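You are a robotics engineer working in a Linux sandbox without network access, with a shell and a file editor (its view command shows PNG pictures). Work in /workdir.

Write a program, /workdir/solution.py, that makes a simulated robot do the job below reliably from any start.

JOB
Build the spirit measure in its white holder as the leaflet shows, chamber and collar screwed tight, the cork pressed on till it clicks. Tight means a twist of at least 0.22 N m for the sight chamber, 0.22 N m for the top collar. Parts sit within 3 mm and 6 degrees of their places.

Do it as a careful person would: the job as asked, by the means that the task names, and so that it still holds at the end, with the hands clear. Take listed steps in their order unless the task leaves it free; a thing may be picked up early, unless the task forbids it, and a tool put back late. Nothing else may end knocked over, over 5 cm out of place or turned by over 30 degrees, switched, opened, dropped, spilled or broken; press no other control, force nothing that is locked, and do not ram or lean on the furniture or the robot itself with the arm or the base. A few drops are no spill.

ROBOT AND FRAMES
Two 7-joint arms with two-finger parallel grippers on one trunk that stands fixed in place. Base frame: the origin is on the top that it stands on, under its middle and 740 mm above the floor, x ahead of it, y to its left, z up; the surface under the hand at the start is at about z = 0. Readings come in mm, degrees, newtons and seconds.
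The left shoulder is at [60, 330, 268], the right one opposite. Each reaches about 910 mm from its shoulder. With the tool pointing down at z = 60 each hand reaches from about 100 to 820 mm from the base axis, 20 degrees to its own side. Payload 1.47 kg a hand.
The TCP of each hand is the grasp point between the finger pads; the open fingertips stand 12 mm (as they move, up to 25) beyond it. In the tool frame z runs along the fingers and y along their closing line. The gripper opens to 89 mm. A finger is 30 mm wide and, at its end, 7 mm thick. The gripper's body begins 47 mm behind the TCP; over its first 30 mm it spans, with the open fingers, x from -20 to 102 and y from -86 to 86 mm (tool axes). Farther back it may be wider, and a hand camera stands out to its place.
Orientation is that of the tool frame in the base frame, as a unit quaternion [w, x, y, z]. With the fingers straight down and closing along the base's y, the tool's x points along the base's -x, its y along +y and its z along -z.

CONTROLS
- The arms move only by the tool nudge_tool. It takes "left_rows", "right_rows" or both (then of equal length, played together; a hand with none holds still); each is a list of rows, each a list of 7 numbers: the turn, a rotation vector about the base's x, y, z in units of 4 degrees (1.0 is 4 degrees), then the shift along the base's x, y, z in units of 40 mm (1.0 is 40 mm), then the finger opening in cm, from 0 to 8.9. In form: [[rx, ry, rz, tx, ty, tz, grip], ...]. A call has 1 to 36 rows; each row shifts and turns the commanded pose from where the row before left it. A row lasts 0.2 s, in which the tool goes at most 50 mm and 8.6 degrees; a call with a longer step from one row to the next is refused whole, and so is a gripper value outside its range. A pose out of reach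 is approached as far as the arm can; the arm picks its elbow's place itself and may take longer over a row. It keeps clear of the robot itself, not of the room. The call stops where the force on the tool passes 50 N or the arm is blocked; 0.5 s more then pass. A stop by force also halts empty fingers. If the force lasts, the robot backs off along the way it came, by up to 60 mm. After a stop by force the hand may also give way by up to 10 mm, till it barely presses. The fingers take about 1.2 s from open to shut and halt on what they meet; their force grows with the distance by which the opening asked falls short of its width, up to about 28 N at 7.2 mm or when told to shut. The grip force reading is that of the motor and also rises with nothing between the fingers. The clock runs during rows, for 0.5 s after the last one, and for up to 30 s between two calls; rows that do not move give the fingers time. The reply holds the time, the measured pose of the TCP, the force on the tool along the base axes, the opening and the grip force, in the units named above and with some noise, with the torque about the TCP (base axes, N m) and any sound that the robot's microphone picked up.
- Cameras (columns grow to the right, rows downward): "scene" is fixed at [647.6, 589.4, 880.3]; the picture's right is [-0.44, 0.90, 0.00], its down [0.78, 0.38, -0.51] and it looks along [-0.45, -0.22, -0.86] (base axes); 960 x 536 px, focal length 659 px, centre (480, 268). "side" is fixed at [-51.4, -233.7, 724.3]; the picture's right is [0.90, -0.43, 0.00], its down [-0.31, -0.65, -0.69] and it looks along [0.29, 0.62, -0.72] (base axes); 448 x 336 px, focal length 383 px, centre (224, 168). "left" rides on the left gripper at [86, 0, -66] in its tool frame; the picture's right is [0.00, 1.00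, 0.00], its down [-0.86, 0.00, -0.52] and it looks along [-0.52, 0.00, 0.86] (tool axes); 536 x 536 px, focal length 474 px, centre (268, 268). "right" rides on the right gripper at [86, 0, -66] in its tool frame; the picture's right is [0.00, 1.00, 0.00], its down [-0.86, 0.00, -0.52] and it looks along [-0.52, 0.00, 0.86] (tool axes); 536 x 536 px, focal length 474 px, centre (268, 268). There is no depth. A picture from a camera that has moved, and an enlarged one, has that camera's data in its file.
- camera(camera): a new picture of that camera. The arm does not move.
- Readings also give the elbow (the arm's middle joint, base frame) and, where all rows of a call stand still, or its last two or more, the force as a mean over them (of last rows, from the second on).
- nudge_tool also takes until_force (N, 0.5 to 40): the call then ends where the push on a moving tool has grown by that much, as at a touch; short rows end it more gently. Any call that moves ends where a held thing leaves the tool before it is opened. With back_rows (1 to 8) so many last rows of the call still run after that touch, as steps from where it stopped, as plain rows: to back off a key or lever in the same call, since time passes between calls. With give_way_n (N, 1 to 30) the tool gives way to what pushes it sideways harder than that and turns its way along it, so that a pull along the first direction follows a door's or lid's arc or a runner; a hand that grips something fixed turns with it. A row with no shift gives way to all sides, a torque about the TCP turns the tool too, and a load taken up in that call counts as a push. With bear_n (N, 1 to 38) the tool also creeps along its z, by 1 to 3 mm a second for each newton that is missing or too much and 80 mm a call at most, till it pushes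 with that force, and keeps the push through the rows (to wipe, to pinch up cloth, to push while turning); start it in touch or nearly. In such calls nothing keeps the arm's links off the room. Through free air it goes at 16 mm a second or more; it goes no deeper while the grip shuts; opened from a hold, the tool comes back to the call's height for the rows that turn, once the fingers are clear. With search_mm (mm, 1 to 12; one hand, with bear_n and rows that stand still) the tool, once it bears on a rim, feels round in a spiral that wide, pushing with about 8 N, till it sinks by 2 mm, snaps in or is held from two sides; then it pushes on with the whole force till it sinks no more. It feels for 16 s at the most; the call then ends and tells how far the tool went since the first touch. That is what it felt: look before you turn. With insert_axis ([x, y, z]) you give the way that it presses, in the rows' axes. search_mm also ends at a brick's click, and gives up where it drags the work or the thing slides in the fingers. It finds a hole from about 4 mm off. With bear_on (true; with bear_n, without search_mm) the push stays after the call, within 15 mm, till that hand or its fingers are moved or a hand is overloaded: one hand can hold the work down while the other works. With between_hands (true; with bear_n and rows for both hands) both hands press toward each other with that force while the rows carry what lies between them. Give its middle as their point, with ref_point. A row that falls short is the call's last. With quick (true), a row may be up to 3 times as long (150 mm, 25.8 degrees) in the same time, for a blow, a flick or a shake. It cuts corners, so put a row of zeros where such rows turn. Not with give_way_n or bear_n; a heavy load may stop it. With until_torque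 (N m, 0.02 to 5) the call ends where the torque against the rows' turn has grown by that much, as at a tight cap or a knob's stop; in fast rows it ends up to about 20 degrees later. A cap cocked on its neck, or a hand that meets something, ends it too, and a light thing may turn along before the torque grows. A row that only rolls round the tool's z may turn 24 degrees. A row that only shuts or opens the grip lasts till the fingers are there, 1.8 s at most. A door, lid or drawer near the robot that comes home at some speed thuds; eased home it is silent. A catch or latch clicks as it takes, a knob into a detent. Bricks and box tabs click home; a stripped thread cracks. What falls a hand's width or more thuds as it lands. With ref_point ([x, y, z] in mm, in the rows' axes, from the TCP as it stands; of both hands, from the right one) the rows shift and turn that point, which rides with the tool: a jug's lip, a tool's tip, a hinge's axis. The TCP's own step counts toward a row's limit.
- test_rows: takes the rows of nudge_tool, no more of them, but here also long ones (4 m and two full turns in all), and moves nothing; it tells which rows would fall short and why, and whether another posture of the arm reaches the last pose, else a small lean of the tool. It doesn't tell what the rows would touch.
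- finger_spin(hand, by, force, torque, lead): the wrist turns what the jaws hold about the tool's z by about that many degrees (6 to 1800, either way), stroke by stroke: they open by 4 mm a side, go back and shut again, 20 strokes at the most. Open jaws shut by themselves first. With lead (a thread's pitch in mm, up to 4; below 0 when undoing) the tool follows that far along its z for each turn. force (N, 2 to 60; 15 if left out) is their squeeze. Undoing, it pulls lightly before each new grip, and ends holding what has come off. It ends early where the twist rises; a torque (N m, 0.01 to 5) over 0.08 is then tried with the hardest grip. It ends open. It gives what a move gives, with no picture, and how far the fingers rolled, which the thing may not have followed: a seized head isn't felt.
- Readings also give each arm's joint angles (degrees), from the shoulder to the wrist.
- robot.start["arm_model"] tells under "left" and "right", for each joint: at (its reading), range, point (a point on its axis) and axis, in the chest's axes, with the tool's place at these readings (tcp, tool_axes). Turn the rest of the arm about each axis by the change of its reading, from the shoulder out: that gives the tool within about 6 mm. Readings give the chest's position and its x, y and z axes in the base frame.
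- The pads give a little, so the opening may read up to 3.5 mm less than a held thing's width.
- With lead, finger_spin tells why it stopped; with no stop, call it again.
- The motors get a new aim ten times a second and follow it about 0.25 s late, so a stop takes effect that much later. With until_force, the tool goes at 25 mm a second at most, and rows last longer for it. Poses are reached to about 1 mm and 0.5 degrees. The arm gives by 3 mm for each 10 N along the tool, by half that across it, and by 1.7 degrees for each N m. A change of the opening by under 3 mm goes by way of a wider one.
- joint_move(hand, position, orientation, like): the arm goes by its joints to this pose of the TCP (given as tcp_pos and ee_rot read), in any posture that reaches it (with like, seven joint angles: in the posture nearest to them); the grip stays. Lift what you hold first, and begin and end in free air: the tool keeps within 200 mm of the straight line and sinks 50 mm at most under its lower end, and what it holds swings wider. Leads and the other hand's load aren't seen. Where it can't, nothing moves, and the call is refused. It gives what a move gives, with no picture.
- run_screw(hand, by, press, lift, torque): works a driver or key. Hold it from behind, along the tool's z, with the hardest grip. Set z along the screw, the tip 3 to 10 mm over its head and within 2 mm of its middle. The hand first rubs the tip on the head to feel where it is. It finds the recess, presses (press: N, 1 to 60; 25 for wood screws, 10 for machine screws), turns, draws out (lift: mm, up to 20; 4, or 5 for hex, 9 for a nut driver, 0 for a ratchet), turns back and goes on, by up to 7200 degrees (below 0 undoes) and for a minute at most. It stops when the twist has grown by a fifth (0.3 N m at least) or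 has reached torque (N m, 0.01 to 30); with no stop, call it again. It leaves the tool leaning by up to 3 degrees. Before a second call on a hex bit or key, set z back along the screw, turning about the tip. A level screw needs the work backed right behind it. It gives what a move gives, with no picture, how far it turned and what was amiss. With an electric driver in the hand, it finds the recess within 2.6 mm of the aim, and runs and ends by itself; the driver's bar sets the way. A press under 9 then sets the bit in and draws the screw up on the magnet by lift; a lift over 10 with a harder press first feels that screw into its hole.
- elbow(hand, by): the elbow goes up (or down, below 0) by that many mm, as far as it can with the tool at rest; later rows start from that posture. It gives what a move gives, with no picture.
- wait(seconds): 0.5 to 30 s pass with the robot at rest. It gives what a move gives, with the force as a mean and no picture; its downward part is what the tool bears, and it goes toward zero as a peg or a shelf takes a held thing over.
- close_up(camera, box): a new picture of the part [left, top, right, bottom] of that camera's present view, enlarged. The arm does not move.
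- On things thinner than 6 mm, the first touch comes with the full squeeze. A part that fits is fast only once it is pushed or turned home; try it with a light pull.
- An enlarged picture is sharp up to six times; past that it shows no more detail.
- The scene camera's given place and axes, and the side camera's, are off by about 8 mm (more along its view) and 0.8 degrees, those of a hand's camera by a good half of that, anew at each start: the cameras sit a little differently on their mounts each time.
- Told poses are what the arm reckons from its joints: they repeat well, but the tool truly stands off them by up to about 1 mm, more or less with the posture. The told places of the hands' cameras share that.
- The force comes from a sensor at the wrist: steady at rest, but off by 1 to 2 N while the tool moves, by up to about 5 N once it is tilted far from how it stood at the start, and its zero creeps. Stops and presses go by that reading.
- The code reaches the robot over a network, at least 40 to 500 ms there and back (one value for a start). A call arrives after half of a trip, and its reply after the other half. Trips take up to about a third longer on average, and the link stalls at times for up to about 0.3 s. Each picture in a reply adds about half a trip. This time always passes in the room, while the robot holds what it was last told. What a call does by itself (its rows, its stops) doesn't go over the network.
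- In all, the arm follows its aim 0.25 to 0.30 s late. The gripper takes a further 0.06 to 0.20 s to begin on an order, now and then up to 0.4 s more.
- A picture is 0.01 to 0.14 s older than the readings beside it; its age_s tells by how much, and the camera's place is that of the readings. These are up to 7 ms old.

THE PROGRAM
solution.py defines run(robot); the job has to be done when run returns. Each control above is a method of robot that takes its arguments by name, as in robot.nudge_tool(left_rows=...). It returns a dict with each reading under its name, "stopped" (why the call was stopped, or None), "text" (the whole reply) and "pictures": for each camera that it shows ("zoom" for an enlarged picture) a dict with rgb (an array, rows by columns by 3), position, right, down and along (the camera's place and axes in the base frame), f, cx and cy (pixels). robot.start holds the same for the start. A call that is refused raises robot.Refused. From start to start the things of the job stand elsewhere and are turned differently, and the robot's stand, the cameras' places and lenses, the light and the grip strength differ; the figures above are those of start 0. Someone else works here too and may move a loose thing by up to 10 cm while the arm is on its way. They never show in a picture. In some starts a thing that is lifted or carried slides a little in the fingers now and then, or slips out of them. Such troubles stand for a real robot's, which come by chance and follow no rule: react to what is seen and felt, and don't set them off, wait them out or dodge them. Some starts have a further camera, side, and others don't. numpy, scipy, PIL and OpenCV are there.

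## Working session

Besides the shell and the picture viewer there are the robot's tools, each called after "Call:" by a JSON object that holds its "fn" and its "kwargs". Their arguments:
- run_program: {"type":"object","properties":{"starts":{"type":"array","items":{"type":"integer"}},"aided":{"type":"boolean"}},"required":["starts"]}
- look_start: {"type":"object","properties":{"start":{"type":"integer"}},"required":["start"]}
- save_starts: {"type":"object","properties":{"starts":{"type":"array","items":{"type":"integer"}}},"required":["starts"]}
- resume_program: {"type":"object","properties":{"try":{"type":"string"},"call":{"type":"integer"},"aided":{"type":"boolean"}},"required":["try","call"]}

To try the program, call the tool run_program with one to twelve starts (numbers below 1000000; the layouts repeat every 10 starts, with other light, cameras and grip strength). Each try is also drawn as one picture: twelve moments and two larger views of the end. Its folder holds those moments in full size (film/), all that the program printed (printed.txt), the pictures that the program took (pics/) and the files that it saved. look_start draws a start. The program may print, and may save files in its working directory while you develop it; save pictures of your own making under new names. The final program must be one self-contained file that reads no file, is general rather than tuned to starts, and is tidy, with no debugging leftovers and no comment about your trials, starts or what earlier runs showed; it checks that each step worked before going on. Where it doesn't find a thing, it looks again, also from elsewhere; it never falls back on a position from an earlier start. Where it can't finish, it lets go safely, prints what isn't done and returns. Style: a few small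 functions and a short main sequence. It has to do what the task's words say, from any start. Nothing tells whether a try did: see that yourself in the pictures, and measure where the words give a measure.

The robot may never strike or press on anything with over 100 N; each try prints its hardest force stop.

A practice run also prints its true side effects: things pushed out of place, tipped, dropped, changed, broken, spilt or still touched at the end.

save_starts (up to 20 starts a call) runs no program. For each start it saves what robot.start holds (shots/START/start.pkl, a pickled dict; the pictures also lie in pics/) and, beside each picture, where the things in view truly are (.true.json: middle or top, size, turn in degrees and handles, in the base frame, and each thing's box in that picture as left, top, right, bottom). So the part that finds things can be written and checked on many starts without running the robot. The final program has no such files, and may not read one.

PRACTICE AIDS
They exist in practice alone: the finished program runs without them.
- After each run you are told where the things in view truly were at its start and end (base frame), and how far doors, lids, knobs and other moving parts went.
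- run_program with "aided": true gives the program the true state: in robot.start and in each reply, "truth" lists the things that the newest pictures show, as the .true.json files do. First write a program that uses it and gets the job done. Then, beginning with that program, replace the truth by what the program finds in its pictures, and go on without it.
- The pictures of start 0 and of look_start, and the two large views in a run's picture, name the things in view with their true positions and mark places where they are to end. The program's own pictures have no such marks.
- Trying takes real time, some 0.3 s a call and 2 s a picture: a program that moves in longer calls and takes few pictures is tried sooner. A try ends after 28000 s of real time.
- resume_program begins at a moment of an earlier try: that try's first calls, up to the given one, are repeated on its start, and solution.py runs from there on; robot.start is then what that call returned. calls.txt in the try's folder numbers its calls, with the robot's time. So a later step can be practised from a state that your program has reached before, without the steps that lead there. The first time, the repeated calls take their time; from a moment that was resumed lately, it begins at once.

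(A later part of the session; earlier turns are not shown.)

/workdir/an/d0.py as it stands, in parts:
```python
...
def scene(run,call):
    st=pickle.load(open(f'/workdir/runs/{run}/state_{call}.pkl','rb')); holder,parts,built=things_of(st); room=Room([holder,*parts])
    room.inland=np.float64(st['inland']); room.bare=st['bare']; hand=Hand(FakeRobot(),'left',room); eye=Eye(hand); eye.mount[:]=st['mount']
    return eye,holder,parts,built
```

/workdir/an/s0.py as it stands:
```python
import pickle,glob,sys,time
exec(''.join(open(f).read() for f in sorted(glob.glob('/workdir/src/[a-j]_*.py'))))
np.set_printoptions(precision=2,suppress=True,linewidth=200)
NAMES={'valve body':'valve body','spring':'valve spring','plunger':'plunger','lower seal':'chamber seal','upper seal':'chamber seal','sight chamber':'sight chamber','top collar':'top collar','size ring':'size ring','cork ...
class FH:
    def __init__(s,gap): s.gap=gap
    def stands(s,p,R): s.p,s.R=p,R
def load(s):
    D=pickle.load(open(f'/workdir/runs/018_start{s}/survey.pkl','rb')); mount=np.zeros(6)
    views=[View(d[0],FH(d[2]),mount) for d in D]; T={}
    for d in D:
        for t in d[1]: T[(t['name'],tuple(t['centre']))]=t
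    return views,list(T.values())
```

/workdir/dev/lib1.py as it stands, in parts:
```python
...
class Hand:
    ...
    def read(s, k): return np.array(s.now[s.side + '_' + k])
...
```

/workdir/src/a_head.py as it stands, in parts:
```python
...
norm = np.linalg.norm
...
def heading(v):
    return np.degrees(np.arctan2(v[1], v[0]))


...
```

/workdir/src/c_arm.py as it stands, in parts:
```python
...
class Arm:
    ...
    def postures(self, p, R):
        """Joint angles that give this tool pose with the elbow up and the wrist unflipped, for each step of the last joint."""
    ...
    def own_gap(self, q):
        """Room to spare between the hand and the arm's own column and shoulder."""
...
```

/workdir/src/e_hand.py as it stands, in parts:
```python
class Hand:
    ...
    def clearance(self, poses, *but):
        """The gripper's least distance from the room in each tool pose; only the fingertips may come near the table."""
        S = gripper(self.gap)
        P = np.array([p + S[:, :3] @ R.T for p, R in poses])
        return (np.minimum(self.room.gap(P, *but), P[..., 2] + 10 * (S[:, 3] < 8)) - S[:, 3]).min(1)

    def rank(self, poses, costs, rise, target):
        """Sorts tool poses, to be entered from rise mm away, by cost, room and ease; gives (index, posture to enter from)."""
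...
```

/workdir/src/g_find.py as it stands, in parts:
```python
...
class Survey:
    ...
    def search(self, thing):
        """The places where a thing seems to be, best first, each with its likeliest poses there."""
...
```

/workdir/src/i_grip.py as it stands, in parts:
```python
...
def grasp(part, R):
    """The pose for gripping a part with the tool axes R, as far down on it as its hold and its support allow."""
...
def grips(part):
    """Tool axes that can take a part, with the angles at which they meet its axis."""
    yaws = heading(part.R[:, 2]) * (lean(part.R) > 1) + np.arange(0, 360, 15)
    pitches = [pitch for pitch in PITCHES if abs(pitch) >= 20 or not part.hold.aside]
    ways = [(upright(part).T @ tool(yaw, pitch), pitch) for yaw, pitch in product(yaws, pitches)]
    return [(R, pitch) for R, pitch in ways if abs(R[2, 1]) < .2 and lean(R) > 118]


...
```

Call:
{"fn": "run_program", "kwargs": {"starts": [118,30,120,121,122,123], "aided": true}}

```text
start 118: the program ran to its end; ended at 1497 s after 774 calls; force stops 0; side effects: none; picture: runs/038_start118/film.png
truly, at the start (base frame, mm): valve body middle [115.0, 614.0, 30.0], turned 0.0 degrees; valve spring middle [96.0, 419.0, 13.0], turned 78.0 degrees; plunger middle [141.0, 491.0, 25.0], turned -172.0 degrees; chamber seal middle [225.0, 653.0, 21.0], turned 8.0 degrees; chamber seal middle [236.0, 574.0, 21.0], turned 8.0 degrees; size ring middle [437.0, 436.0, 6.0], turned 60.0 degrees; sight chamber middle [248.0, 317.0, 34.0], turned -178.0 degrees; top collar middle [181.0, 345.0, 27.0], turned 107.0 degrees; bottle cork middle [395.0, 325.0, 13.0], turned -6.0 degrees; shaker leaflet middle [559.0, -130.0, 133.0], turned -90.0 degrees; shaker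 mat middle [255.0, 85.0, 3.0], turned -90.0 degrees; small shaker middle [250.0, -103.0, 68.0], turned -90.0 degrees; measure leaflet middle [592.0, 353.0, 133.0], turned -89.0 degrees; linen organiser middle [152.0, 960.0, 18.0], turned -180.0 degrees; drying board middle [270.0, 619.0, 16.0], turned -82.0 degrees; neck seal middle [335.0, -252.0, 9.0], turned 0.0 degrees
truly, at the end (base frame, mm): valve body middle [312.0, 450.0, 36.0], turned -90.0 degrees; valve spring middle [146.0, 381.0, 13.0], turned 78.0 degrees; plunger middle [141.0, 491.0, 25.0], turned -172.0 degrees; chamber seal middle [225.0, 653.0, 21.0], turned 8.0 degrees; chamber seal middle [236.0, 574.0, 21.0], turned 8.0 degrees; size ring middle [437.0, 436.0, 6.0], turned 60.0 degrees; sight chamber middle [248.0, 317.0, 34.0], turned -178.0 degrees; top collar middle [181.0, 345.0, 27.0], turned 107.0 degrees; bottle cork middle [395.0, 325.0, 13.0], turned -6.0 degrees; drying board middle [270.0, 619.0, 16.0], turned -82.0 degrees; shaker mat middle [255.0, 85.0, 3.0], turned -90.0 degrees; grip block middle [335.0, -330.0, 61.0], turned -90.0 degrees; mixing ball middle [335.0, -408.0, 26.0], turned 0.0 degrees; measure leaflet middle [592.0, 353.0, 133.0], turned -89.0 degrees; shaker tray middle [285.0, -330.0, 7.0], turned -90.0 degrees
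Setback: the spring is no longer where it was
Setback: the spring cannot be reached
Setback: the spring cannot be reached
Setback: the spring cannot be reached
Setback: the spring cannot be reached
Setback: the spring cannot be reached
Setback: the spring cannot be reached
Setback: the spring cannot be reached
Setback: the spring cannot be reached
Setback: the spring cannot be reached
Setback: the spring cannot be reached
Setback: the spring cannot be reached
Not done: spring, plunger, lower seal, sight chamber, upper seal, top collar, size ring, cork
t=1497 real=1613 calls=774

start 30: the program ran to its end; ended at 1225 s after 597 calls; force stops 0; side effects: small shaker was pushed out of place; picture: runs/038_start30/film.png
truly, at the start (base frame, mm): valve body middle [121.0, 202.0, 30.0], turned -70.0 degrees; valve spring middle [196.0, 595.0, 13.0], turned -118.0 degrees; plunger middle [147.0, 558.0, 25.0], turned 119.0 degrees; chamber seal middle [318.0, 580.0, 21.0], turned -3.0 degrees; chamber seal middle [314.0, 500.0, 21.0], turned -3.0 degrees; size ring middle [389.0, 370.0, 6.0], turned -146.0 degrees; sight chamber middle [221.0, 296.0, 34.0], turned -58.0 degrees; top collar middle [97.0, 79.0, 27.0], turned 56.0 degrees; bottle cork middle [216.0, 356.0, 13.0], turned -73.0 degrees; shaker mat middle [255.0, -15.0, 3.0], turned -90.0 degrees; linen organiser middle [152.0, 860.0, 18.0], turned -180.0 degrees; small shaker middle [250.0, -203.0, 68.0], turned -90.0 degrees; measure leaflet middle [611.0, 313.0, 133.0], turned -89.0 degrees; shaker leaflet middle [559.0, -230.0, 133.0], turned -90.0 degrees; divider middle [380.0, 695.0, 34.0], turned 180.0 degrees
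truly, at the end (base frame, mm): valve body middle [247.0, 283.0, 25.0], turned -28.0 degrees; valve spring middle [196.0, 595.0, 13.0], turned -118.0 degrees; plunger middle [147.0, 558.0, 25.0], turned 119.0 degrees; chamber seal middle [318.0, 580.0, 21.0], turned -3.0 degrees; chamber seal middle [314.0, 500.0, 21.0], turned -3.0 degrees; size ring middle [389.0, 370.0, 6.0], turned -146.0 degrees; sight chamber middle [213.0, 302.0, 34.0], turned -50.0 degrees; top collar middle [97.0, 79.0, 27.0], turned 56.0 degrees; bottle cork middle [216.0, 356.0, 13.0], turned -73.0 degrees; drying board middle [356.0, 537.0, 16.0], turned -93.0 degrees; divider middle [380.0, 695.0, 34.0], turned 180.0 degrees; divider rest middle [380.0, 695.0, 10.0], turned 180.0 degrees; linen organiser middle [152.0, 860.0, 18.0], turned -180.0 degrees; grip block middle [335.0, -430.0, 61.0], turned -90.0 degrees; mixing ball middle [335.0, -508.0, 26.0], turned 0.0 degrees; straw cup middle [513.0, 700.0, 35.0], turned 0.0 degrees
Setback: the arm was stopped: stopped (left hand): the held thing left the tool; the commanded pose is now the measured one
Setback: the valve body cannot be reached
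Setback: the valve body cannot be reached
Setback: the valve body cannot be reached
Setback: the valve body cannot be reached
Setback: the valve body cannot be reached
Setback: the valve body cannot be reached
Setback: the valve body cannot be reached
Setback: the valve body cannot be reached
Setback: the valve body cannot be reached
Setback: the valve body cannot be reached
Setback: the valve body cannot be reached
Not done: valve body, spring, plunger, lower seal, sight chamber, upper seal, top collar, size ring, cork
t=1225 real=1352 calls=597

start 120: the program ran to its end; ended at 856 s after 389 calls; force stops 0; side effects: none; picture: runs/038_start120/film.png
truly, at the start (base frame, mm): valve body middle [121.0, 202.0, 30.0], turned -70.0 degrees; valve spring middle [196.0, 595.0, 13.0], turned -118.0 degrees; plunger middle [147.0, 558.0, 25.0], turned 119.0 degrees; chamber seal middle [318.0, 580.0, 21.0], turned -3.0 degrees; chamber seal middle [314.0, 500.0, 21.0], turned -3.0 degrees; size ring middle [389.0, 370.0, 6.0], turned -146.0 degrees; sight chamber middle [221.0, 296.0, 34.0], turned -58.0 degrees; top collar middle [97.0, 79.0, 27.0], turned 56.0 degrees; bottle cork middle [216.0, 356.0, 13.0], turned -73.0 degrees; shaker leaflet middle [559.0, -230.0, 133.0], turned -90.0 degrees; shaker mat middle [255.0, -15.0, 3.0], turned -90.0 degrees; measure leaflet middle [611.0, 313.0, 133.0], turned -89.0 degrees; linen organiser middle [152.0, 860.0, 18.0], turned -180.0 degrees; small shaker middle [250.0, -203.0, 68.0], turned -90.0 degrees; divider middle [380.0, 695.0, 34.0], turned 180.0 degrees
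truly, at the end (base frame, mm): valve body middle [312.0, 350.0, 36.0], turned -89.0 degrees; valve spring middle [305.0, 350.0, 65.0], turned -175.0 degrees; plunger middle [306.0, 350.0, 83.0], turned 61.0 degrees; chamber seal middle [305.0, 350.0, 49.0], turned -48.0 degrees; chamber seal middle [305.0, 350.0, 105.0], turned -49.0 degrees; size ring middle [304.0, 350.0, 134.0], turned 168.0 degrees; sight chamber middle [305.0, 350.0, 86.0], turned -38.0 degrees; top collar middle [305.0, 350.0, 135.0], turned 75.0 degrees; bottle cork middle [305.0, 350.0, 153.0], turned -164.0 degrees; measure leaflet middle [611.0, 313.0, 133.0], turned -89.0 degrees; drying board middle [356.0, 537.0, 16.0], turned -93.0 degrees; grip block middle [335.0, -430.0, 61.0], turned -90.0 degrees; mixing ball middle [335.0, -508.0, 26.0], turned 0.0 degrees; shaker tray middle [285.0, -430.0, 7.0], turned -90.0 degrees; neck seal middle [335.0, -352.0, 9.0], turned 0.0 degrees; divider middle [380.0, 695.0, 34.0], turned 180.0 degrees
Setback: the sight chamber was not found
t=856 real=997 calls=389

start 121: the program ran to its end; ended at 682 s after 318 calls; force stops 0; side effects: none; picture: runs/038_start121/film.png
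truly, at the start (base frame, mm): valve body middle [99.0, 578.0, 30.0], turned -36.0 degrees; valve spring middle [357.0, 609.0, 13.0], turned -84.0 degrees; plunger middle [362.0, 548.0, 25.0], turned 141.0 degrees; chamber seal middle [214.0, 677.0, 21.0], turned 0.0 degrees; chamber seal middle [214.0, 597.0, 21.0], turned 0.0 degrees; size ring middle [192.0, 466.0, 6.0], turned 9.0 degrees; sight chamber middle [308.0, 305.0, 34.0], turned -45.0 degrees; top collar middle [228.0, 280.0, 27.0], turned 27.0 degrees; bottle cork middle [336.0, 214.0, 13.0], turned -36.0 degrees; shaker leaflet middle [559.0, -130.0, 133.0], turned -90.0 degrees; small shaker middle [250.0, -103.0, 68.0], turned -90.0 degrees; shaker mat middle [255.0, 85.0, 3.0], turned -90.0 degrees; drying board middle [254.0, 637.0, 16.0], turned -90.0 degrees; linen organiser middle [152.0, 960.0, 18.0], turned -180.0 degrees; divider middle [380.0, 795.0, 34.0], turned 180.0 degrees
truly, at the end (base frame, mm): valve body middle [312.0, 450.0, 36.0], turned -89.0 degrees; valve spring middle [305.0, 450.0, 65.0], turned -97.0 degrees; plunger middle [305.0, 449.0, 83.0], turned 128.0 degrees; chamber seal middle [305.0, 449.0, 105.0], turned -13.0 degrees; chamber seal middle [306.0, 450.0, 49.0], turned -28.0 degrees; size ring middle [306.0, 450.0, 134.0], turned -6.0 degrees; sight chamber middle [305.0, 450.0, 86.0], turned -21.0 degrees; top collar middle [305.0, 450.0, 135.0], turned 58.0 degrees; bottle cork middle [305.0, 450.0, 153.0], turned 8.0 degrees; measure leaflet middle [522.0, 441.0, 133.0], turned -94.0 degrees; drying board middle [254.0, 637.0, 16.0], turned -90.0 degrees; grip block middle [335.0, -330.0, 61.0], turned -90.0 degrees; mixing ball middle [335.0, -408.0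, 26.0], turned 0.0 degrees; shaker tray middle [285.0, -330.0, 7.0], turned -90.0 degrees; divider middle [380.0, 795.0, 34.0], turned 180.0 degrees
t=682 real=805 calls=318

start 122: the program ran to its end; ended at 672 s after 320 calls; force stops 0; side effects: none; picture: runs/038_start122/film.png
truly, at the start (base frame, mm): valve body middle [369.0, 421.0, 30.0], turned 53.0 degrees; valve spring middle [417.0, 565.0, 13.0], turned 12.0 degrees; plunger middle [209.0, 464.0, 25.0], turned 100.0 degrees; chamber seal middle [235.0, 632.0, 21.0], turned -1.0 degrees; chamber seal middle [234.0, 552.0, 21.0], turned -1.0 degrees; size ring middle [151.0, 455.0, 6.0], turned 135.0 degrees; sight chamber middle [395.0, 173.0, 34.0], turned 94.0 degrees; top collar middle [252.0, 317.0, 27.0], turned 144.0 degrees; bottle cork middle [232.0, 257.0, 13.0], turned -166.0 degrees; shaker leaflet middle [559.0, -180.0, 133.0], turned -90.0 degrees; shaker mat middle [255.0, 35.0, 3.0], turned -90.0 degrees; linen organiser middle [152.0, 910.0, 18.0], turned -180.0 degrees; small shaker middle [250.0, -153.0, 68.0], turned -90.0 degrees; measure leaflet middle [572.0, 340.0, 133.0], turned -87.0 degrees; drying board middle [274.0, 591.0, 16.0], turned -91.0 degrees; divider middle [380.0, 745.0, 34.0], turned 180.0 degrees
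truly, at the end (base frame, mm): valve body middle [312.0, 400.0, 36.0], turned -89.0 degrees; valve spring middle [305.0, 400.0, 65.0], turned -1.0 degrees; plunger middle [305.0, 401.0, 83.0], turned 73.0 degrees; chamber seal middle [305.0, 400.0, 105.0], turned -2.0 degrees; chamber seal middle [306.0, 400.0, 49.0], turned -30.0 degrees; size ring middle [306.0, 401.0, 134.0], turned 105.0 degrees; sight chamber middle [305.0, 400.0, 86.0], turned 131.0 degrees; top collar middle [305.0, 400.0, 135.0], turned 147.0 degrees; bottle cork middle [305.0, 400.0, 153.0], turned -136.0 degrees; measure leaflet middle [572.0, 340.0, 133.0], turned -87.0 degrees; drying board middle [274.0, 591.0, 16.0], turned -91.0 degrees; grip block middle [335.0, -380.0, 61.0], turned -90.0 degrees; mixing ball middle [335.0, -458.0, 26.0], turned 0.0 degrees; shaker tray middle [285.0, -380.0, 7.0], turned -90.0 degrees; divider middle [380.0, 745.0, 34.0], turned 180.0 degrees; neck seal middle [335.0, -302.0, 9.0], turned 0.0 degrees
t=672 real=820 calls=320

start 123: the program ran to its end; ended at 708 s after 319 calls; force stops 0; side effects: none; picture: runs/038_start123/film.png
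truly, at the start (base frame, mm): valve body middle [371.0, 240.0, 30.0], turned -103.0 degrees; valve spring middle [232.0, 281.0, 13.0], turned 61.0 degrees; plunger middle [366.0, 477.0, 25.0], turned 156.0 degrees; chamber seal middle [222.0, 433.0, 21.0], turned 1.0 degrees; chamber seal middle [224.0, 353.0, 21.0], turned 1.0 degrees; size ring middle [159.0, 109.0, 6.0], turned -174.0 degrees; sight chamber middle [176.0, -11.0, 34.0], turned -133.0 degrees; top collar middle [37.0, 179.0, 27.0], turned -21.0 degrees; bottle cork middle [223.0, 229.0, 13.0], turned -46.0 degrees; measure leaflet middle [578.0, 154.0, 133.0], turned -96.0 degrees; divider middle [380.0, 545.0, 34.0], turned 180.0 degrees; divider rest middle [380.0, 545.0, 10.0], turned 180.0 degrees; straw cup middle [513.0, 550.0, 35.0], turned 0.0 degrees; drying board middle [263.0, 393.0, 16.0], turned -89.0 degrees; shaker mat middle [255.0, -165.0, 3.0], turned -90.0 degrees; shaker leaflet middle [559.0, -380.0, 133.0], turned -90.0 degrees
truly, at the end (base frame, mm): valve body middle [312.0, 200.0, 36.0], turned -91.0 degrees; valve spring middle [306.0, 200.0, 65.0], turned 43.0 degrees; plunger middle [306.0, 200.0, 83.0], turned 112.0 degrees; chamber seal middle [306.0, 200.0, 49.0], turned -62.0 degrees; chamber seal middle [306.0, 201.0, 105.0], turned -44.0 degrees; size ring middle [305.0, 200.0, 134.0], turned -129.0 degrees; sight chamber middle [305.0, 200.0, 86.0], turned -103.0 degrees; top collar middle [305.0, 200.0, 135.0], turned -31.0 degrees; bottle cork middle [305.0, 200.0, 153.0], turned 14.0 degrees; measure leaflet middle [578.0, 154.0, 133.0], turned -96.0 degrees; grip block middle [335.0, -580.0, 61.0], turned -90.0 degrees; drying board middle [263.0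, 393.0, 16.0], turned -89.0 degrees; neck seal middle [335.0, -502.0, 9.0], turned 0.0 degrees; small shaker middle [250.0, -353.0, 68.0], turned -90.0 degrees; mixing ball middle [335.0, -658.0, 26.0], turned 0.0 degrees; shaker tray middle [285.0, -580.0, 7.0], turned -90.0 degrees
t=708 real=868 calls=319
```

View /workdir/runs/038_start30/film.png

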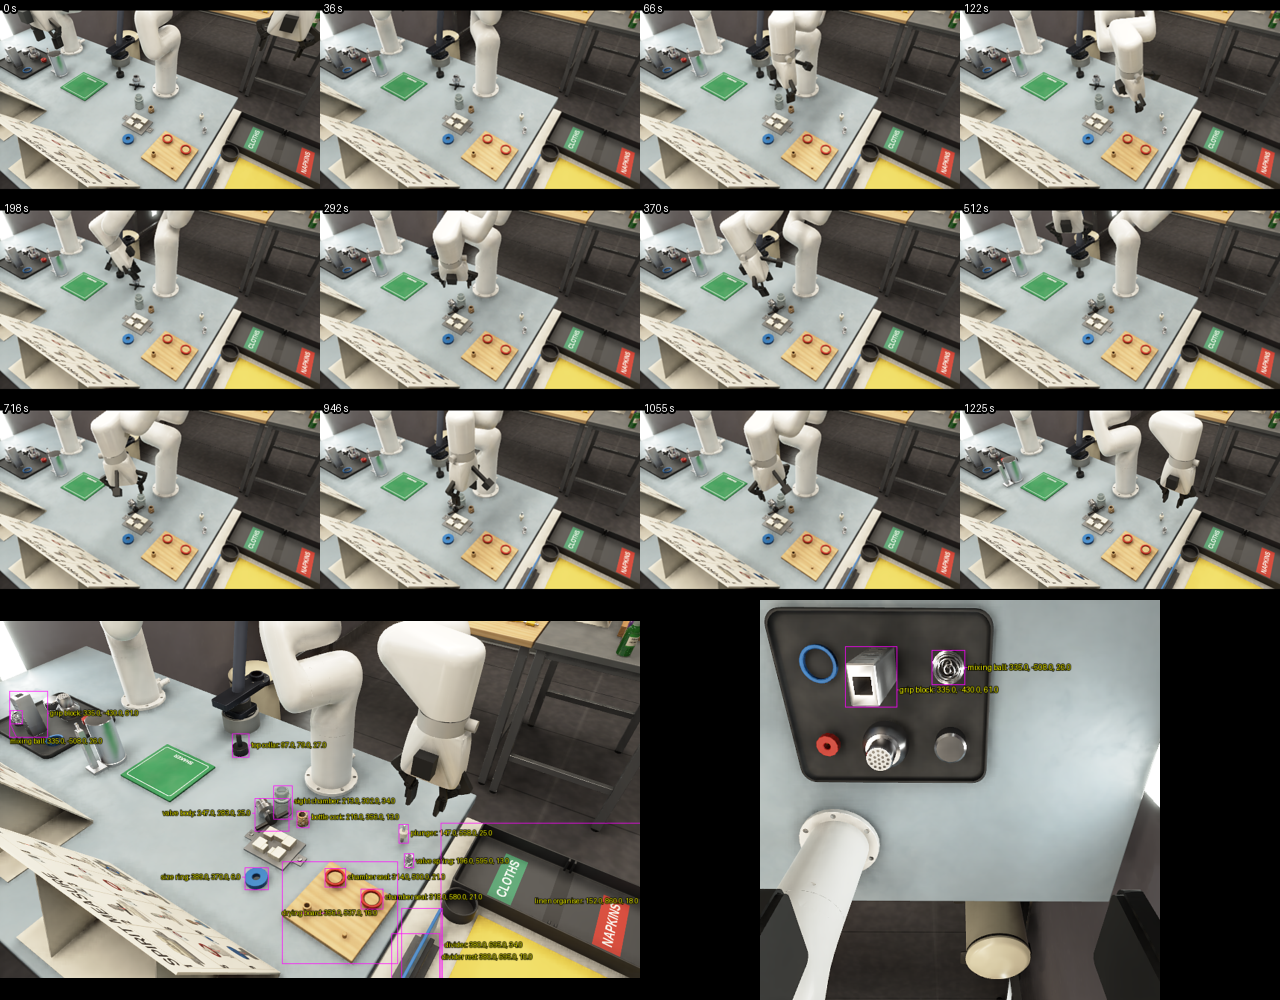

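```bash
cd /workdir; head -8 runs/038_start30/log.txt | cut -c1-220; grep -aE "F=\[" runs/038_start30/log.txt | python3 -c "
import sys,re,numpy as np
for l in sys.stdin:
    f=np.array(re.search(r'F=\[([^\]]*)\]',l)[1].split(),float)
    if np.linalg.norm(f)>2.5 or 'stopped' in l: print(l[:240].rstrip())
"; awk '/ADD valve body/{c++} c==1' runs/038_start30/log.txt | head -24 | cut -c1-220
```

```text
    #1 2s joint  p=[ 478.6 -274.   376.1] lean=1 yaw=-90 gap=88.8 g=0.2 F=[0.  0.2 0. ] q=[  7 -10   1 104   0  87 -82]   
    #2 4s joint  p=[ 330.5 -519.7  400.4] lean=0 yaw=-180 gap=88.8 g=0.0 F=[0.3 0.1 0.1] q=[-33 -26  -2 114  -1  93 -34]   
LOCATE holder call 2 t=4 real=4
    #3 6s joint  p=[-56.7 526.9 380.4] lean=28 yaw=60 gap=88.8 g=0.1 F=[-0.4 -0.7  0.5] q=[-98 -32  -1 122 -19 112 137]   
    #5 9s joint  p=[127.8 583.7 380.2] lean=28 yaw=30 gap=88.8 g=0.1 F=[-0.3 -0.6  0.2] q=[-66 -22   4 113 -14 112 145]   
    #7 10s joint  p=[350.2 676.3 379.7] lean=28 yaw=-0 gap=88.8 g=0.0 F=[ 0.3 -0.5 -0.2] q=[-40  14   1  75 -19 113 137]   
    #9 12s joint  p=[350.9 539.6 395.2] lean=27 yaw=-15 gap=88.8 g=0.1 F=[ 0.  -0.5  0. ] q=[-32  -5   8  95 -17 111 138]   
    #10 14s joint  p=[301.9 429.5 380.4] lean=28 yaw=-30 gap=88.8 g=0.0 F=[ 0.2 -0.3  0.1] q=[-14 -24   7 115 -16 110 138]   
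    #103 208s joint  p=[308.5 332.9 156.2] lean=30 yaw=99 gap=20.8 g=0.1 F=[0.1 0.3 0.2] q=[ 17 -28   5 157 -25  69 -47] stopped (left hand): the held thing left the tool; the commanded pose is now the measured
ADD valve body call 88 t=178 real=262
PICK valve body call 88 t=178 real=262
    #89 187s nudge  p=[173.7 595.7 127.2] lean=0 yaw=0 gap=44.0 g=0.0 F=[0.  0.2 0. ]    
    #90 190s joint  p=[288.2 425.3 126.8] lean=10 yaw=-80 gap=44.0 g=0.0 F=[ 0.  -0.1  0. ] q=[-24 -28   0 160   1  59  76]   
    #91 192s joint  p=[250.9 254.7 135.1] lean=20 yaw=-158 gap=44.0 g=0.0 F=[ 0.  -0.3 -0.1] q=[ 19 -29   1 158   2  71  39]   
    #92 193s joint  p=[124.9 180.  151.5] lean=30 yaw=120 gap=44.0 g=0.0 F=[ 0.3  0.2 -0.1] q=[ 62 -30   2 157   2  83   2]   
    #94 197s nudge 5 p=[116.1 194.3  88.5] lean=30 yaw=120 gap=44.0 g=0.0 F=[0.2 0.  0.2]    
  FIT pick valve body v23 m=0.66 p=[113.9 199.3  -0. ] d=[-0.4  0.4 -0. ] lean=0.0 yaw=19 ERR=[-1.1 -0.6 -0. ] tilt=0
    #96 198s nudge  p=[115.3 195.2  84.4] lean=30 yaw=120 gap=44.0 g=0.1 F=[0.2 0.  0.1]    
    #97 200s nudge 4 p=[114.2 198.9  69.2] lean=30 yaw=120 gap=44.0 g=0.0 F=[ 0.3 -0.1  0.3]    
    #98 201s nudge  p=[114.3 198.8  69.3] lean=30 yaw=120 gap=28.5 g=27.3 F=[ 0.3 -0.1  0.1]    
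    #99 203s nudge  p=[114.3 199.1  83.3] lean=30 yaw=120 gap=28.5 g=27.6 F=[ 0.2  0.2 -0.9]    
    #100 204s nudge  p=[122.9 183.7 151.1] lean=30 yaw=120 gap=28.5 g=27.5 F=[ 0.4  0.  -0.9]    
  FIT check_grip valve body v24 m=0.63 p=[123.  184.   81.5] d=[ 0.1 -0.3 -0. ] lean=0.3 yaw=21 ERR=[-0.1  0.4 -0.5] tilt=0
PUT_ON valve body call 101 t=204 real=281
    #102 206s joint  p=[128.9 174.7 190.7] lean=30 yaw=120 gap=28.5 g=27.4 F=[ 0.3  0.2 -1. ] q=[ 61 -32   3 151   3  90   2]   
    #103 208s joint  p=[308.5 332.9 156.2] lean=30 yaw=99 gap=20.8 g=0.1 F=[0.1 0.3 0.2] q=[ 17 -28   5 157 -25  69 -47] stopped (left hand): the held thing left the tool; the commanded pose is now the measured   
  TROUBLE in put_on: the arm was stopped: stopped (left hand): the held thing left the tool; the commanded pose is now the measured one
  TROUBLE in add: the arm was stopped: stopped (left hand): the held thing left the tool; the commanded pose is now the measured one
LET_GO  call 103 t=208 real=284
    #104 209s nudge  p=[310.3 322.4 195.5] lean=31 yaw=99 gap=20.8 g=0.2 F=[0.5 0.2 0.2]    
LOCATE holder call 105 t=209 real=286
    #106 211s nudge  p=[310.5 322.6 195.5] lean=30 yaw=99 gap=88.8 g=0.1 F=[0.3 0.1 0.1]    
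    #107 213s joint  p=[257.5 492.3 257.9] lean=30 yaw=-150 gap=88.8 g=0.0 F=[ 0.  -0.3  0.2] q=[-24 -31   6 142 -21  88  12]   
```

```bash
cd /workdir; python3 - <<'E'
import cv2,glob,numpy as np
fs=sorted(glob.glob('runs/038_start30/film/*.png')); print(fs, cv2.imread(fs[0]).shape)
ims=[cv2.imread(f) for f in fs]; h,w=ims[0].shape[:2]
c=[cv2.resize(i[int(.1*h):int(.55*h),:int(.4*w)],None,fx=400/(.4*w),fy=400/(.4*w)) for i in [ims[k] for k in (0,4,7,9,10,11)]]
cv2.imwrite('/tmp/m.png',np.vstack([np.hstack(c[:3]),np.hstack(c[3:])]))
E
awk '/LOCATE/{c++} c>=12' runs/038_start30/log.txt | cut -c1-200 | sed -E 's/\[[0-9.,]{20,}\]//' | tail -42
```

```text
['runs/038_start30/film/00_0s.png', 'runs/038_start30/film/01_36s.png', 'runs/038_start30/film/02_66s.png', 'runs/038_start30/film/03_122s.png', 'runs/038_start30/film/04_198s.png', 'runs/038_start30/film/05_292s.png', 'runs/038_start30/film/06_370s.png', 'runs/038_start30/film/07_512s.png', 'runs/038_start30/film/08_716s.png', 'runs/038_start30/film/09_946s.png', 'runs/038_start30/film/10_1055s.png', 'runs/038_start30/film/11_1225s.png'] (400, 640, 3)
    #562 1142s joint  p=[459.6 551.2 379.6] lean=28 yaw=-150 gap=88.8 g=0.0 F=[0.2 0.3 0. ] q=[-25 -25  -3 127  -3  50   4]   
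    #564 1145s joint  p=[513.7 281.5 381. ] lean=28 yaw=-180 gap=88.8 g=0.1 F=[0.  0.4 0. ] q=[  6 -25   2 127  -4  51   9]   
    #566 1148s joint  p=[337.6 280.3 379.9] lean=28 yaw=90 gap=88.8 g=0.1 F=[-0.3 -0.4 -0.2] q=[  9 -39 -15 129  19  90 -92]   
    #568 1151s joint  p=[420.2  38.  379.6] lean=28 yaw=90 gap=88.8 g=0.1 F=[-0.4 -0.5  0. ] q=[ 39 -15 -10 115  23  68 -67]   
    #570 1153s joint  p=[243.5  32.9 380.2] lean=28 yaw=90 gap=88.8 g=0.1 F=[-0.3 -0.3 -0.2] q=[ 55 -43  -5 137  15  65 -43]   
    #572 1155s joint  p=[ 67.9  94.3 380.7] lean=28 yaw=0 gap=88.8 g=0.0 F=[ 0.  -0.9 -0.3] q=[  74  -41   -8  129   21  102 -109]   
REVIEW valve body call 573 t=1155 real=1276
    #574 1160s joint  p=[274.  173.7 277.8] lean=14 yaw=124 gap=88.8 g=0.0 F=[-0.2 -0.5 -0.3] q=[ 31 -39  -5 142  10  82 -31]   
    #575 1162s joint  p=[329.6 391.2 190.7] lean=0 yaw=-120 gap=88.8 g=0.1 F=[-0.1 -0.2 -0.3] q=[-11 -38  -2 156  -1  62  48]   
    #577 1166s joint  p=[329.8 307.7 190.7] lean=0 yaw=120 gap=88.8 g=0.1 F=[-0.1  0.  -0.4] q=[  6 -39  -1 157  -1  62 -54]   
  FIT seen_on_measure valve body v77 m=0.24 p=[306.7 345.3   6.2] d=[ 0.8 -4.7  0.2] lean=4.8 yaw=-179 ERR=[51.1 63.5 10.7] tilt=81
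  SEARCH lower seal [(0.57, 314, 500, 0), (0.57, 320, 580, 0), (0.08, 302, 602, 19), (0.08, 294, 480, 19)]
  SEARCH upper seal [(0.57, 314, 500, 0), (0.08, 294, 480, 19), (0.08, 302, 602, 19), (0.06, 306, -194, 0)]
  SEARCH size ring [(0.39, 392, 368, 0), (0.18, 344, -166, 19), (0.12, 308, -198, 0), (0.09, 282, -212, 19)]
  SEARCH cork [(0.37, 216, 356, 0), (0.31, 336, -152, 95), (0.27, 292, 478, 95), (0.25, 306, -194, 95)]
  SEARCH plunger [(0.48, 148, 558, 0), (0.44, 350, -154, 0), (0.41, 336, -170, 90), (0.36, 296, -198, 90)]
  SEARCH valve body [(0.45, 330, -150, 0), (0.45, 350, -156, 0), (0.44, 314, -186, 0), (0.43, 338, -182, 0)]
    #579 1185s joint  p=[306.5 283.7 117.6] lean=20 yaw=-180 gap=88.8 g=0.0 F=[ 0.1 -0.6 -0.3] q=[ 10 -17  -1 152   3  65   7]   
    #581 1188s joint  p=[278.4 297.9 129.2] lean=18 yaw=120 gap=88.8 g=0.0 F=[-0.2 -0.4 -0.5] q=[  4 -30  -4 160   8  65 -63]   
    #582 1190s joint  p=[256.1 299.7 133.2] lean=20 yaw=60 gap=88.8 g=0.1 F=[-0.2 -0.4  0.1] q=[  -2  -42   -6  168   13   66 -133]   
  FIT inspect valve body v79 m=0.57 p=[258.7 309.7  13.4] d=[ 0.1  0.5 -0.9] lean=81.4 yaw=11 ERR=[ 0.4  0.2 -1. ] tilt=81
  SEARCH top collar [(0.5, 96, 78, 0), (0.33, 296, -206, 90), (0.29, 276, -206, 90), (0.28, 330, -156, 90)]
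  SEARCH sight chamber [(0.48, 346, -162, 0), (0.39, 334, -180, 90), (0.38, 306, -196, 90), (0.34, 214, 302, 0)]
    #584 1200s joint  p=[262.3 302.9 133.1] lean=18 yaw=120 gap=88.8 g=0.1 F=[-0.4 -0.5 -0.4] q=[  3 -34  -4 162   7  68 -64]   
    #585 1202s joint  p=[273.6 301.1 132.3] lean=20 yaw=-180 gap=88.8 g=0.0 F=[-0.4 -0.4 -0.2] q=[  6 -26  -1 157   2  70   5]   
    #587 1205s joint  p=[254.4 304.9 150. ] lean=19 yaw=91 gap=88.8 g=0.1 F=[ 0.2 -0.4 -0.2] q=[ 24 -36 -17 159  -8  74 -74]   
    #588 1208s joint  p=[232.2 301.7 147. ] lean=20 yaw=-0 gap=88.8 g=0.1 F=[-0.1 -0.6 -0.4] q=[  43  -47  -35  162  -18   80 -153]   
  FIT inspect[0.62,0.62] sight chamber v81 m=0.62 p=[214.  301.9   0.3] d=[-0.1  0.2  0.3] lean=0.0 yaw=0 ERR=[ 1.  -0.1  0.3] tilt=0
  SEARCH spring [(0.44, 312, -186, 90), (0.43, 322, -220, 0), (0.43, 338, -150, 90), (0.41, 286, -202, 90)]
    #590 1212s joint  p=[277.8 387.4 148.4] lean=12 yaw=82 gap=88.8 g=0.0 F=[-0.2 -0.6 -0.3] q=[   9  -38  -25  159  -13   68 -102]   
    #591 1214s joint  p=[273.3 501.7 141.7] lean=6 yaw=161 gap=88.8 g=0.1 F=[-0.3  0.1 -0.7] q=[-24 -29 -15 157  -8  57 -51]   
    #592 1215s joint  p=[207.2 615.1 126.5] lean=0 yaw=-120 gap=88.8 g=0.1 F=[ 0.  -0.3 -0.5] q=[-58 -20  -5 155  -2  45  -1]   
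    #594 1219s joint  p=[173.7 595.7 126.7] lean=0 yaw=-0 gap=88.8 g=0.0 F=[ 0.1 -0.1 -0.3] q=[-64 -28  -3 161  -2  47 114]   
  FIT inspect spring v83 m=0.64 p=[196.3 596.2   0.3] d=[0.  0.1 0.3] lean=0.3 yaw=-89 ERR=[0.2 1.2 0.3] tilt=0
ADD valve body call 595 t=1219 real=1348
PICK valve body call 595 t=1219 real=1348
    #596 1224s nudge  p=[173.9 595.8 126.7] lean=0 yaw=0 gap=44.0 g=0.0 F=[ 0.2 -0.1 -0.2]    
  TROUBLE in pick: the valve body cannot be reached
  TROUBLE in add: the valve body cannot be reached
LET_GO  call 596 t=1224 real=1351
    #597 1225s nudge  p=[173.8 595.9 166.8] lean=0 yaw=0 gap=44.0 g=0.1 F=[ 0.1 -0.2 -0.5]    
END t=1225 real=1352 calls=597 mem=586
```

View /tmp/m.png

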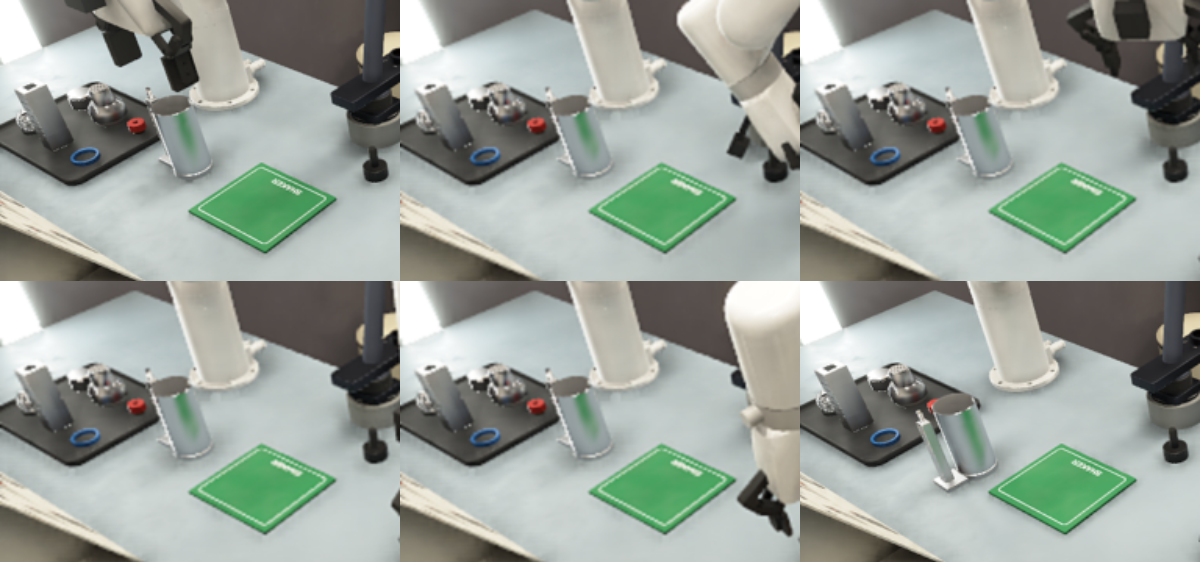

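```bash
cd /workdir; awk '$2+0>=1050 && /^    #/ {f=1} f' runs/038_start30/log.txt | awk '/#562/{exit} 1' | cut -c1-200 | sed -E 's/\[[0-9.,]{20,}\]//' | grep -v SEARCH | head -60; grep -a "SEARCH valve body" runs/038_start30/log.txt | cut -c1-150
```

```text
    #524 1055s joint  p=[291.7 331.2 164. ] lean=10 yaw=-105 gap=88.8 g=0.0 F=[-0.1 -0.4 -0.4] q=[ -1 -37  -1 158   2  68  72]   
    #525 1057s joint  p=[306.9 284.5 117.5] lean=20 yaw=-180 gap=88.8 g=0.0 F=[-0.1 -0.5 -0.1] q=[ 12 -17  -4 152   2  64   7]   
    #527 1060s joint  p=[290.  290.4 136.1] lean=18 yaw=91 gap=88.8 g=0.1 F=[-0.1 -0.4 -0.4] q=[ 30 -26 -21 154  -7  68 -73]   
    #528 1062s joint  p=[266.2 284.6 133. ] lean=20 yaw=-0 gap=88.8 g=0.0 F=[-0.1 -0.6 -0.4] q=[  50  -36  -40  157  -16   72 -154]   
  FIT inspect valve body v69 m=0.15 p=[522.9 656.1  35.1] d=[262.4 344.8  20.9] lean=108.8 yaw=175 ERR=[ 76.  140.9   1. ] tilt=81
    #530 1067s joint  p=[373.4  80.5 186.7] lean=9 yaw=-10 gap=88.8 g=0.0 F=[-0.2 -0.1 -0.5] q=[  61   -5  -19  128   -7   64 -145]   
    #531 1069s joint  p=[ 219.8 -218.6  135.7] lean=0 yaw=-30 gap=88.8 g=0.2 F=[-0.1 -0.2 -0.5] q=[  73   25    1  100   -1   56 -136]   
    #533 1072s joint  p=[ 234.6 -235.   136.2] lean=0 yaw=45 gap=88.8 g=0.1 F=[-0.1  0.  -0.4] q=[ 72  28   1  95  -1  57 -62]   
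    #534 1074s joint  p=[ 248.5 -249.2  135.1] lean=0 yaw=120 gap=88.8 g=0.0 F=[ 0.  -0.1 -0.4] q=[75 32 -4 89  3 59 10]   
  FIT inspect valve body v71 m=0.19 p=[ 263.4 -226.    30.5] d=[-2.2  4.   2.4] lean=110.5 yaw=70 E
    #536 1084s joint  p=[389.   62.3 162. ] lean=10 yaw=151 gap=88.8 g=0.1 F=[ 0.  -0.3 -0.4] q=[ 44   3  -5 123   1  64   9]   
    #537 1086s joint  p=[275.9 299.9 127.3] lean=20 yaw=-180 gap=88.8 g=0.0 F=[ 0.1 -0.4 -0.3] q=[ 12 -25  -6 157   0  68   7]   
    #539 1089s joint  p=[255.  287.4 143.1] lean=18 yaw=-106 gap=88.8 g=0.0 F=[ 0.1 -0.5 -0.4] q=[  0 -34  12 160   6  72  80]   
    #540 1091s joint  p=[231.3 291.2 142.7] lean=20 yaw=-30 gap=88.8 g=0.1 F=[ 0.  -0.4 -0.5] q=[-12 -43  29 162  12  76 152]   
  FIT inspect valve body v73 m=0.34 p=[218.1 302.3   8.8] d=[2.1 2.3 8.8] lean=5.5 yaw=95 ERR=[-32.
    #542 1101s joint  p=[265.5 284.1 139.3] lean=19 yaw=-106 gap=88.8 g=0.0 F=[-0.1 -0.5 -0.4] q=[ -6 -31  18 158   8  71  78]   
    #543 1103s joint  p=[299.9 293.8 120.5] lean=20 yaw=180 gap=88.8 g=0.0 F=[-0.2 -0.7 -0.4] q=[  1 -18   5 153   4  66   4]   
    #545 1105s joint  p=[239.9 234.6 120.3] lean=20 yaw=90 gap=88.8 g=0.1 F=[ 0.4  0.1 -0.7] q=[ 38 -36   5 167 -13  64 -41]   
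  FIT inspect valve body v75 m=0.61 p=[258.7 309.2  13.8] d=[ -3.2  32.  -14.3] lean=81.3 yaw=12 ERR=[
ADD valve body call 546 t=1105 real=1242
PICK valve body call 546 t=1105 real=1242
    #547 1122s nudge  p=[240.  234.4 120.4] lean=20 yaw=90 gap=43.2 g=0.0 F=[ 0.4  0.  -0.4]    
  TROUBLE in pick: the valve body cannot be reached
  TROUBLE in add: the valve body cannot be reached
LET_GO  call 547 t=1122 real=1248
    #548 1123s nudge  p=[239.9 227.3 159.9] lean=20 yaw=90 gap=43.2 g=0.1 F=[ 0.4 -0.2 -0.5]    
LOCATE holder call 548 t=1123 real=1249
    #549 1124s nudge  p=[240.  227.2 159.9] lean=20 yaw=90 gap=88.8 g=0.1 F=[ 0.3  0.1 -0.5]    
    #550 1126s joint  p=[286.9 372.3 216.5] lean=22 yaw=-178 gap=88.8 g=0.1 F=[ 0.1 -0.2 -0.5] q=[ -1 -35   4 149 -12  82   5]   
    #551 1128s joint  p=[215.7 525.2 273.2] lean=24 yaw=-91 gap=88.8 g=0.0 F=[-0.1 -0.5 -0.1] q=[-40 -30   2 137 -13  92  53]   
    #552 1130s joint  p=[ 48.5 592.2 327.4] lean=26 yaw=-3 gap=88.8 g=0.1 F=[-0.3 -0.8 -0.3] q=[-80 -25   1 124 -14 102 100]   
    #553 1132s joint  p=[-127.3  523.8  381. ] lean=28 yaw=90 gap=88.8 g=0.0 F=[-0.4 -0.3 -0.4] q=[-124  -20    3  112  -14  112  146]   
    #555 1134s joint  p=[ 77.1 626.3 380.5] lean=28 yaw=30 gap=88.8 g=0.0 F=[-0.3 -0.7 -0.3] q=[-76 -19   5 111 -18 108 135]   
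    #557 1136s joint  p=[283.9 748.4 379.9] lean=28 yaw=-30 gap=88.8 g=0.1 F=[ 0.2 -0.5 -0.4] q=[-48   2   0  93 -27  91 103]   
    #559 1138s joint  p=[301.8 496.6 379.5] lean=28 yaw=-30 gap=88.8 g=0.0 F=[-0.2 -0.7 -0.5] q=[-25 -22   6 114 -19 106 129]   
    #561 1140s joint  p=[390.8 518.1 356.2] lean=13 yaw=-93 gap=88.8 g=0.1 F=[ 0.2 -0.1 -0.4] q=[-24 -23   2 121 -11  78  66]   
  SEARCH valve body [(0.37, 114, 198, 0), (0.23, 220, 294, 0), (0.22, 136, 208, 0), (0.21, 124, 174, 0)]
  SEARCH valve body [(0.46, 246, 284, 76), (0.44, 246, 264, 0), (0.4, 242, 314, 0), (0.39, 226, 272, 0)]
  SEARCH valve body [(0.25, 226, 292, 103), (0.23, 250, 282, 76), (0.2, 286, 304, 0), (0.19, 312, 310, 103)]
  SEARCH valve body [(0.25, 216, 300, 0), (0.22, 244, 290, 0), (0.21, 532, 642, 0), (0.21, 658, 66, 0)]
  SEARCH valve body [(0.27, 236, -240, 103), (0.25, 216, 298, 0), (0.25, 242, 296, 103), (0.23, 234, -220, 103)]
  SEARCH valve body [(0.26, 226, 292, 103), (0.23, 250, 282, 76), (0.21, 286, 304, 0), (0.2, 308, 292, 0)]
  SEARCH valve body [(0.31, 238, -222, 103), (0.25, 234, -242, 103), (0.25, 222, 298, 103), (0.23, 234, -286, 0)]
  SEARCH valve body [(0.25, 540, 136, 103), (0.24, 222, 296, 103), (0.24, 224, -234, 103), (0.22, 242, 286, 76)]
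  SEARCH valve body [(0.26, 226, 292, 103), (0.24, 250, 282, 76), (0.2, 286, 304, 0), (0.2, 312, 310, 103)]
  SEARCH valve body [(0.24, 222, 296, 103), (0.22, 236, 278, 0), (0.21, 534, 152, 0), (0.21, 538, 128, 103)]
  SEARCH valve body [(0.27, 238, -230, 103), (0.24, 216, 300, 0), (0.24, 240, 294, 103), (0.23, 536, 128, 103)]
  SEARCH valve body [(0.45, 330, -150, 0), (0.45, 350, -156, 0), (0.44, 314, -186, 0), (0.43, 338, -182, 0)]
```

```bash
cd /workdir; ls runs/038_start118/state_* runs/038_start30/state_* | tr '\n' ' ' | sed 's#runs/038_##g'; echo; grep -aE "^ADD" runs/038_start118/log.txt | head -5;  grep -aE "^ADD" runs/038_start30/log.txt | head -3; awk '/ADD spring/{c++} c==2' runs/038_start118/log.txt | awk '/LOCATE/{exit} 1' | cut -c1-230; cat > an/d15.py <<'E'
exec(open('/workdir/an/d0.py').read())
run,call=sys.argv[1],int(sys.argv[2])
eye,holder,parts,built=scene(run,call); hand=eye.hand; part=[p for p in parts if p.name==sys.argv[3]][0]; hand.gap=part.hold.opening
print(part.p,part.R[:,2]); ways=grips(part); poses=[grasp(part,R) for R,_ in ways]
def show(tag):
    r=hand.rank(poses,np.zeros(len(poses)),85,part); print(tag,len(r),[(ways[i][1],int(heading(-ways[i][0][:,0])),int(hand.arm.own_gap(hand.arm.postures(*poses[i])).max()),int(hand.clearance([poses[i]],part)[0])) for i,q in r[:6]])
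show('all')
for o in parts:
    if o is not part and o.p is not None and norm(o.middle-part.middle)<200:
        p=o.p; d=norm(o.middle-part.middle); o.p=None; show(f'without {o.name} {d:.0f}'); o.p=p
for o in parts:
    if o is not part and o not in built: o.p=None
show('without all')
hand.room.inland[:]=-200; show('no hills')
E
```

```text
start118/state_112.pkl start118/state_118.pkl start118/state_170.pkl start118/state_189.pkl start118/state_224.pkl start118/state_242.pkl start118/state_287.pkl start118/state_3.pkl start118/state_305.pkl start118/state_350.pkl start118/state_367.pkl start118/state_402.pkl start118/state_420.pkl start118/state_463.pkl start118/state_481.pkl start118/state_521.pkl start118/state_539.pkl start118/state_574.pkl start118/state_592.pkl start118/state_637.pkl start118/state_655.pkl start118/state_703.pkl start118/state_720.pkl start118/state_755.pkl start118/state_88.pkl start30/state_105.pkl start30/state_156.pkl start30/state_158.pkl start30/state_192.pkl start30/state_194.pkl start30/state_2.pkl start30/state_234.pkl start30/state_236.pkl start30/state_276.pkl start30/state_278.pkl start30/state_319.pkl start30/state_321.pkl start30/state_362.pkl start30/state_364.pkl start30/state_403.pkl start30/state_405.pkl start30/state_442.pkl start30/state_444.pkl start30/state_485.pkl start30/state_487.pkl start30/state_546.pkl start30/state_548.pkl start30/state_595.pkl start30/state_88.pkl 
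ADD valve body call 88 t=211 real=307
ADD spring call 112 t=258 real=353
ADD spring call 170 t=381 real=491
ADD spring call 224 t=486 real=609
ADD spring call 287 t=605 real=726
ADD valve body call 88 t=178 real=262
ADD valve body call 156 t=304 real=393
ADD valve body call 192 t=375 real=477
ADD spring call 170 t=381 real=491
PICK spring call 170 t=381 real=491
    #171 392s nudge  p=[143.8 441.7 112.9] lean=20 yaw=-90 gap=29.7 g=0.1 F=[ 0.8 -0.4  0.1]    
    #172 394s joint  p=[159.5 399.6 121.8] lean=24 yaw=-135 gap=29.7 g=0.1 F=[0.8 0.  0. ] q=[-29 -46 -11 170  -4  79  11]   
    #173 396s joint  p=[167.4 380.  126.5] lean=30 yaw=180 gap=29.7 g=0.0 F=[ 0.8 -0.1 -0.1] q=[  8 -43 -22 167 -17  85   2]   
    test_rows left hand would fall short: row 2, 3, 4 (row 2: the arm would meet the robot's body; short by 23.0 mm and 0.0 degrees; no clear posture reaches the last pose from here)
    test_rows left hand would fall short: row 4, 5, 6, 7, 8 (row 4: the arm would meet the robot's body; short by 3.0 mm and 2.0 degrees; no clear posture reaches the last pose from here)
    test_rows left hand would fall short: row 2, 3, 4, 5, 6 (row 2: the arm would meet the robot's body; short by 4.0 mm and 2.0 degrees; no clear posture reaches the last pose from here)
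    test_rows left hand would fall short: row 7, 8, 9, 10 (row 7: the arm would meet the robot's body; short by 9.0 mm and 6.0 degrees; no clear posture reaches the last pose from here)
    test_rows left hand would fall short: row 2, 3, 4 (row 2: the arm would meet the robot's body; short by 20.0 mm and 4.0 degrees; no clear posture reaches the last pose from here)
    test_rows left hand would fall short: row 8, 9, 10, 11, 12, 13 (row 8: the arm would meet the robot's body; short by 7.0 mm and 6.0 degrees; no clear posture reaches the last pose from here)
    test_rows left hand would fall short: row 8, 9, 10, 11, 12, 13 (row 8: the arm would meet the robot's body; short by 7.0 mm and 6.0 degrees; no clear posture reaches the last pose from here)
    test_rows left hand would fall short: row 4, 5, 6, 7, 8 (row 4: the arm would meet the robot's body; short by 4.0 mm and 2.0 degrees; no clear posture reaches the last pose from here; it does with the tool turn
    test_rows left hand would fall short: row 8, 9, 10, 11 (row 8: the arm would meet the robot's body; short by 8.0 mm and 6.0 degrees; no clear posture reaches the last pose from here)
    test_rows left hand would fall short: row 3, 4, 5, 6 (row 3: the arm would meet the robot's body; short by 14.0 mm and 6.0 degrees; no clear posture reaches the last pose from here; it does with the tool turned
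    test_rows left hand would fall short: row 6, 7, 8, 9, 10, 11, 12, 13, 14, 15, 16, 17, 18, 19 (row 6: the arm would meet the robot's body; short by 5.0 mm and 6.0 degrees; no clear posture reaches the last pose 
    test_rows left hand would fall short: row 5, 6, 7, 8, 9, 10, 11, 12, 13, 14, 15, 16, 17 (row 5: the arm would meet the robot's body; short by 4.0 mm and 4.0 degrees; no clear posture reaches the last pose from 
    test_rows left hand would fall short: row 6, 7, 8, 9, 10, 11, 12, 13, 14, 15, 16, 17, 18, 19, 20, 21 (row 6: the arm would meet the robot's body; short by 2.0 mm and 3.0 degrees; no clear posture reaches the la
    test_rows left hand would fall short: row 13, 14, 15, 16, 17, 18, 19, 20, 21, 22, 23, 24, 25, 26, 27, 28, 29 (row 13: the arm would meet the robot's body; short by 2.0 mm and 3.0 degrees; no clear posture reach
    test_rows left hand would fall short: row 14, 15, 16, 17, 18, 19, 20, 21, 22, 23, 24, 25 (row 14: the arm would meet the robot's body; short by 3.0 mm and 5.0 degrees; no clear posture reaches the last pose fro
  TROUBLE in pick: the spring cannot be reached
  TROUBLE in add: the spring cannot be reached
LET_GO  call 188 t=396 real=506
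    #189 404s nudge  p=[177.7 380.3 164.9] lean=30 yaw=-180 gap=29.7 g=0.0 F=[ 0.6  0.1 -0.4]    
```

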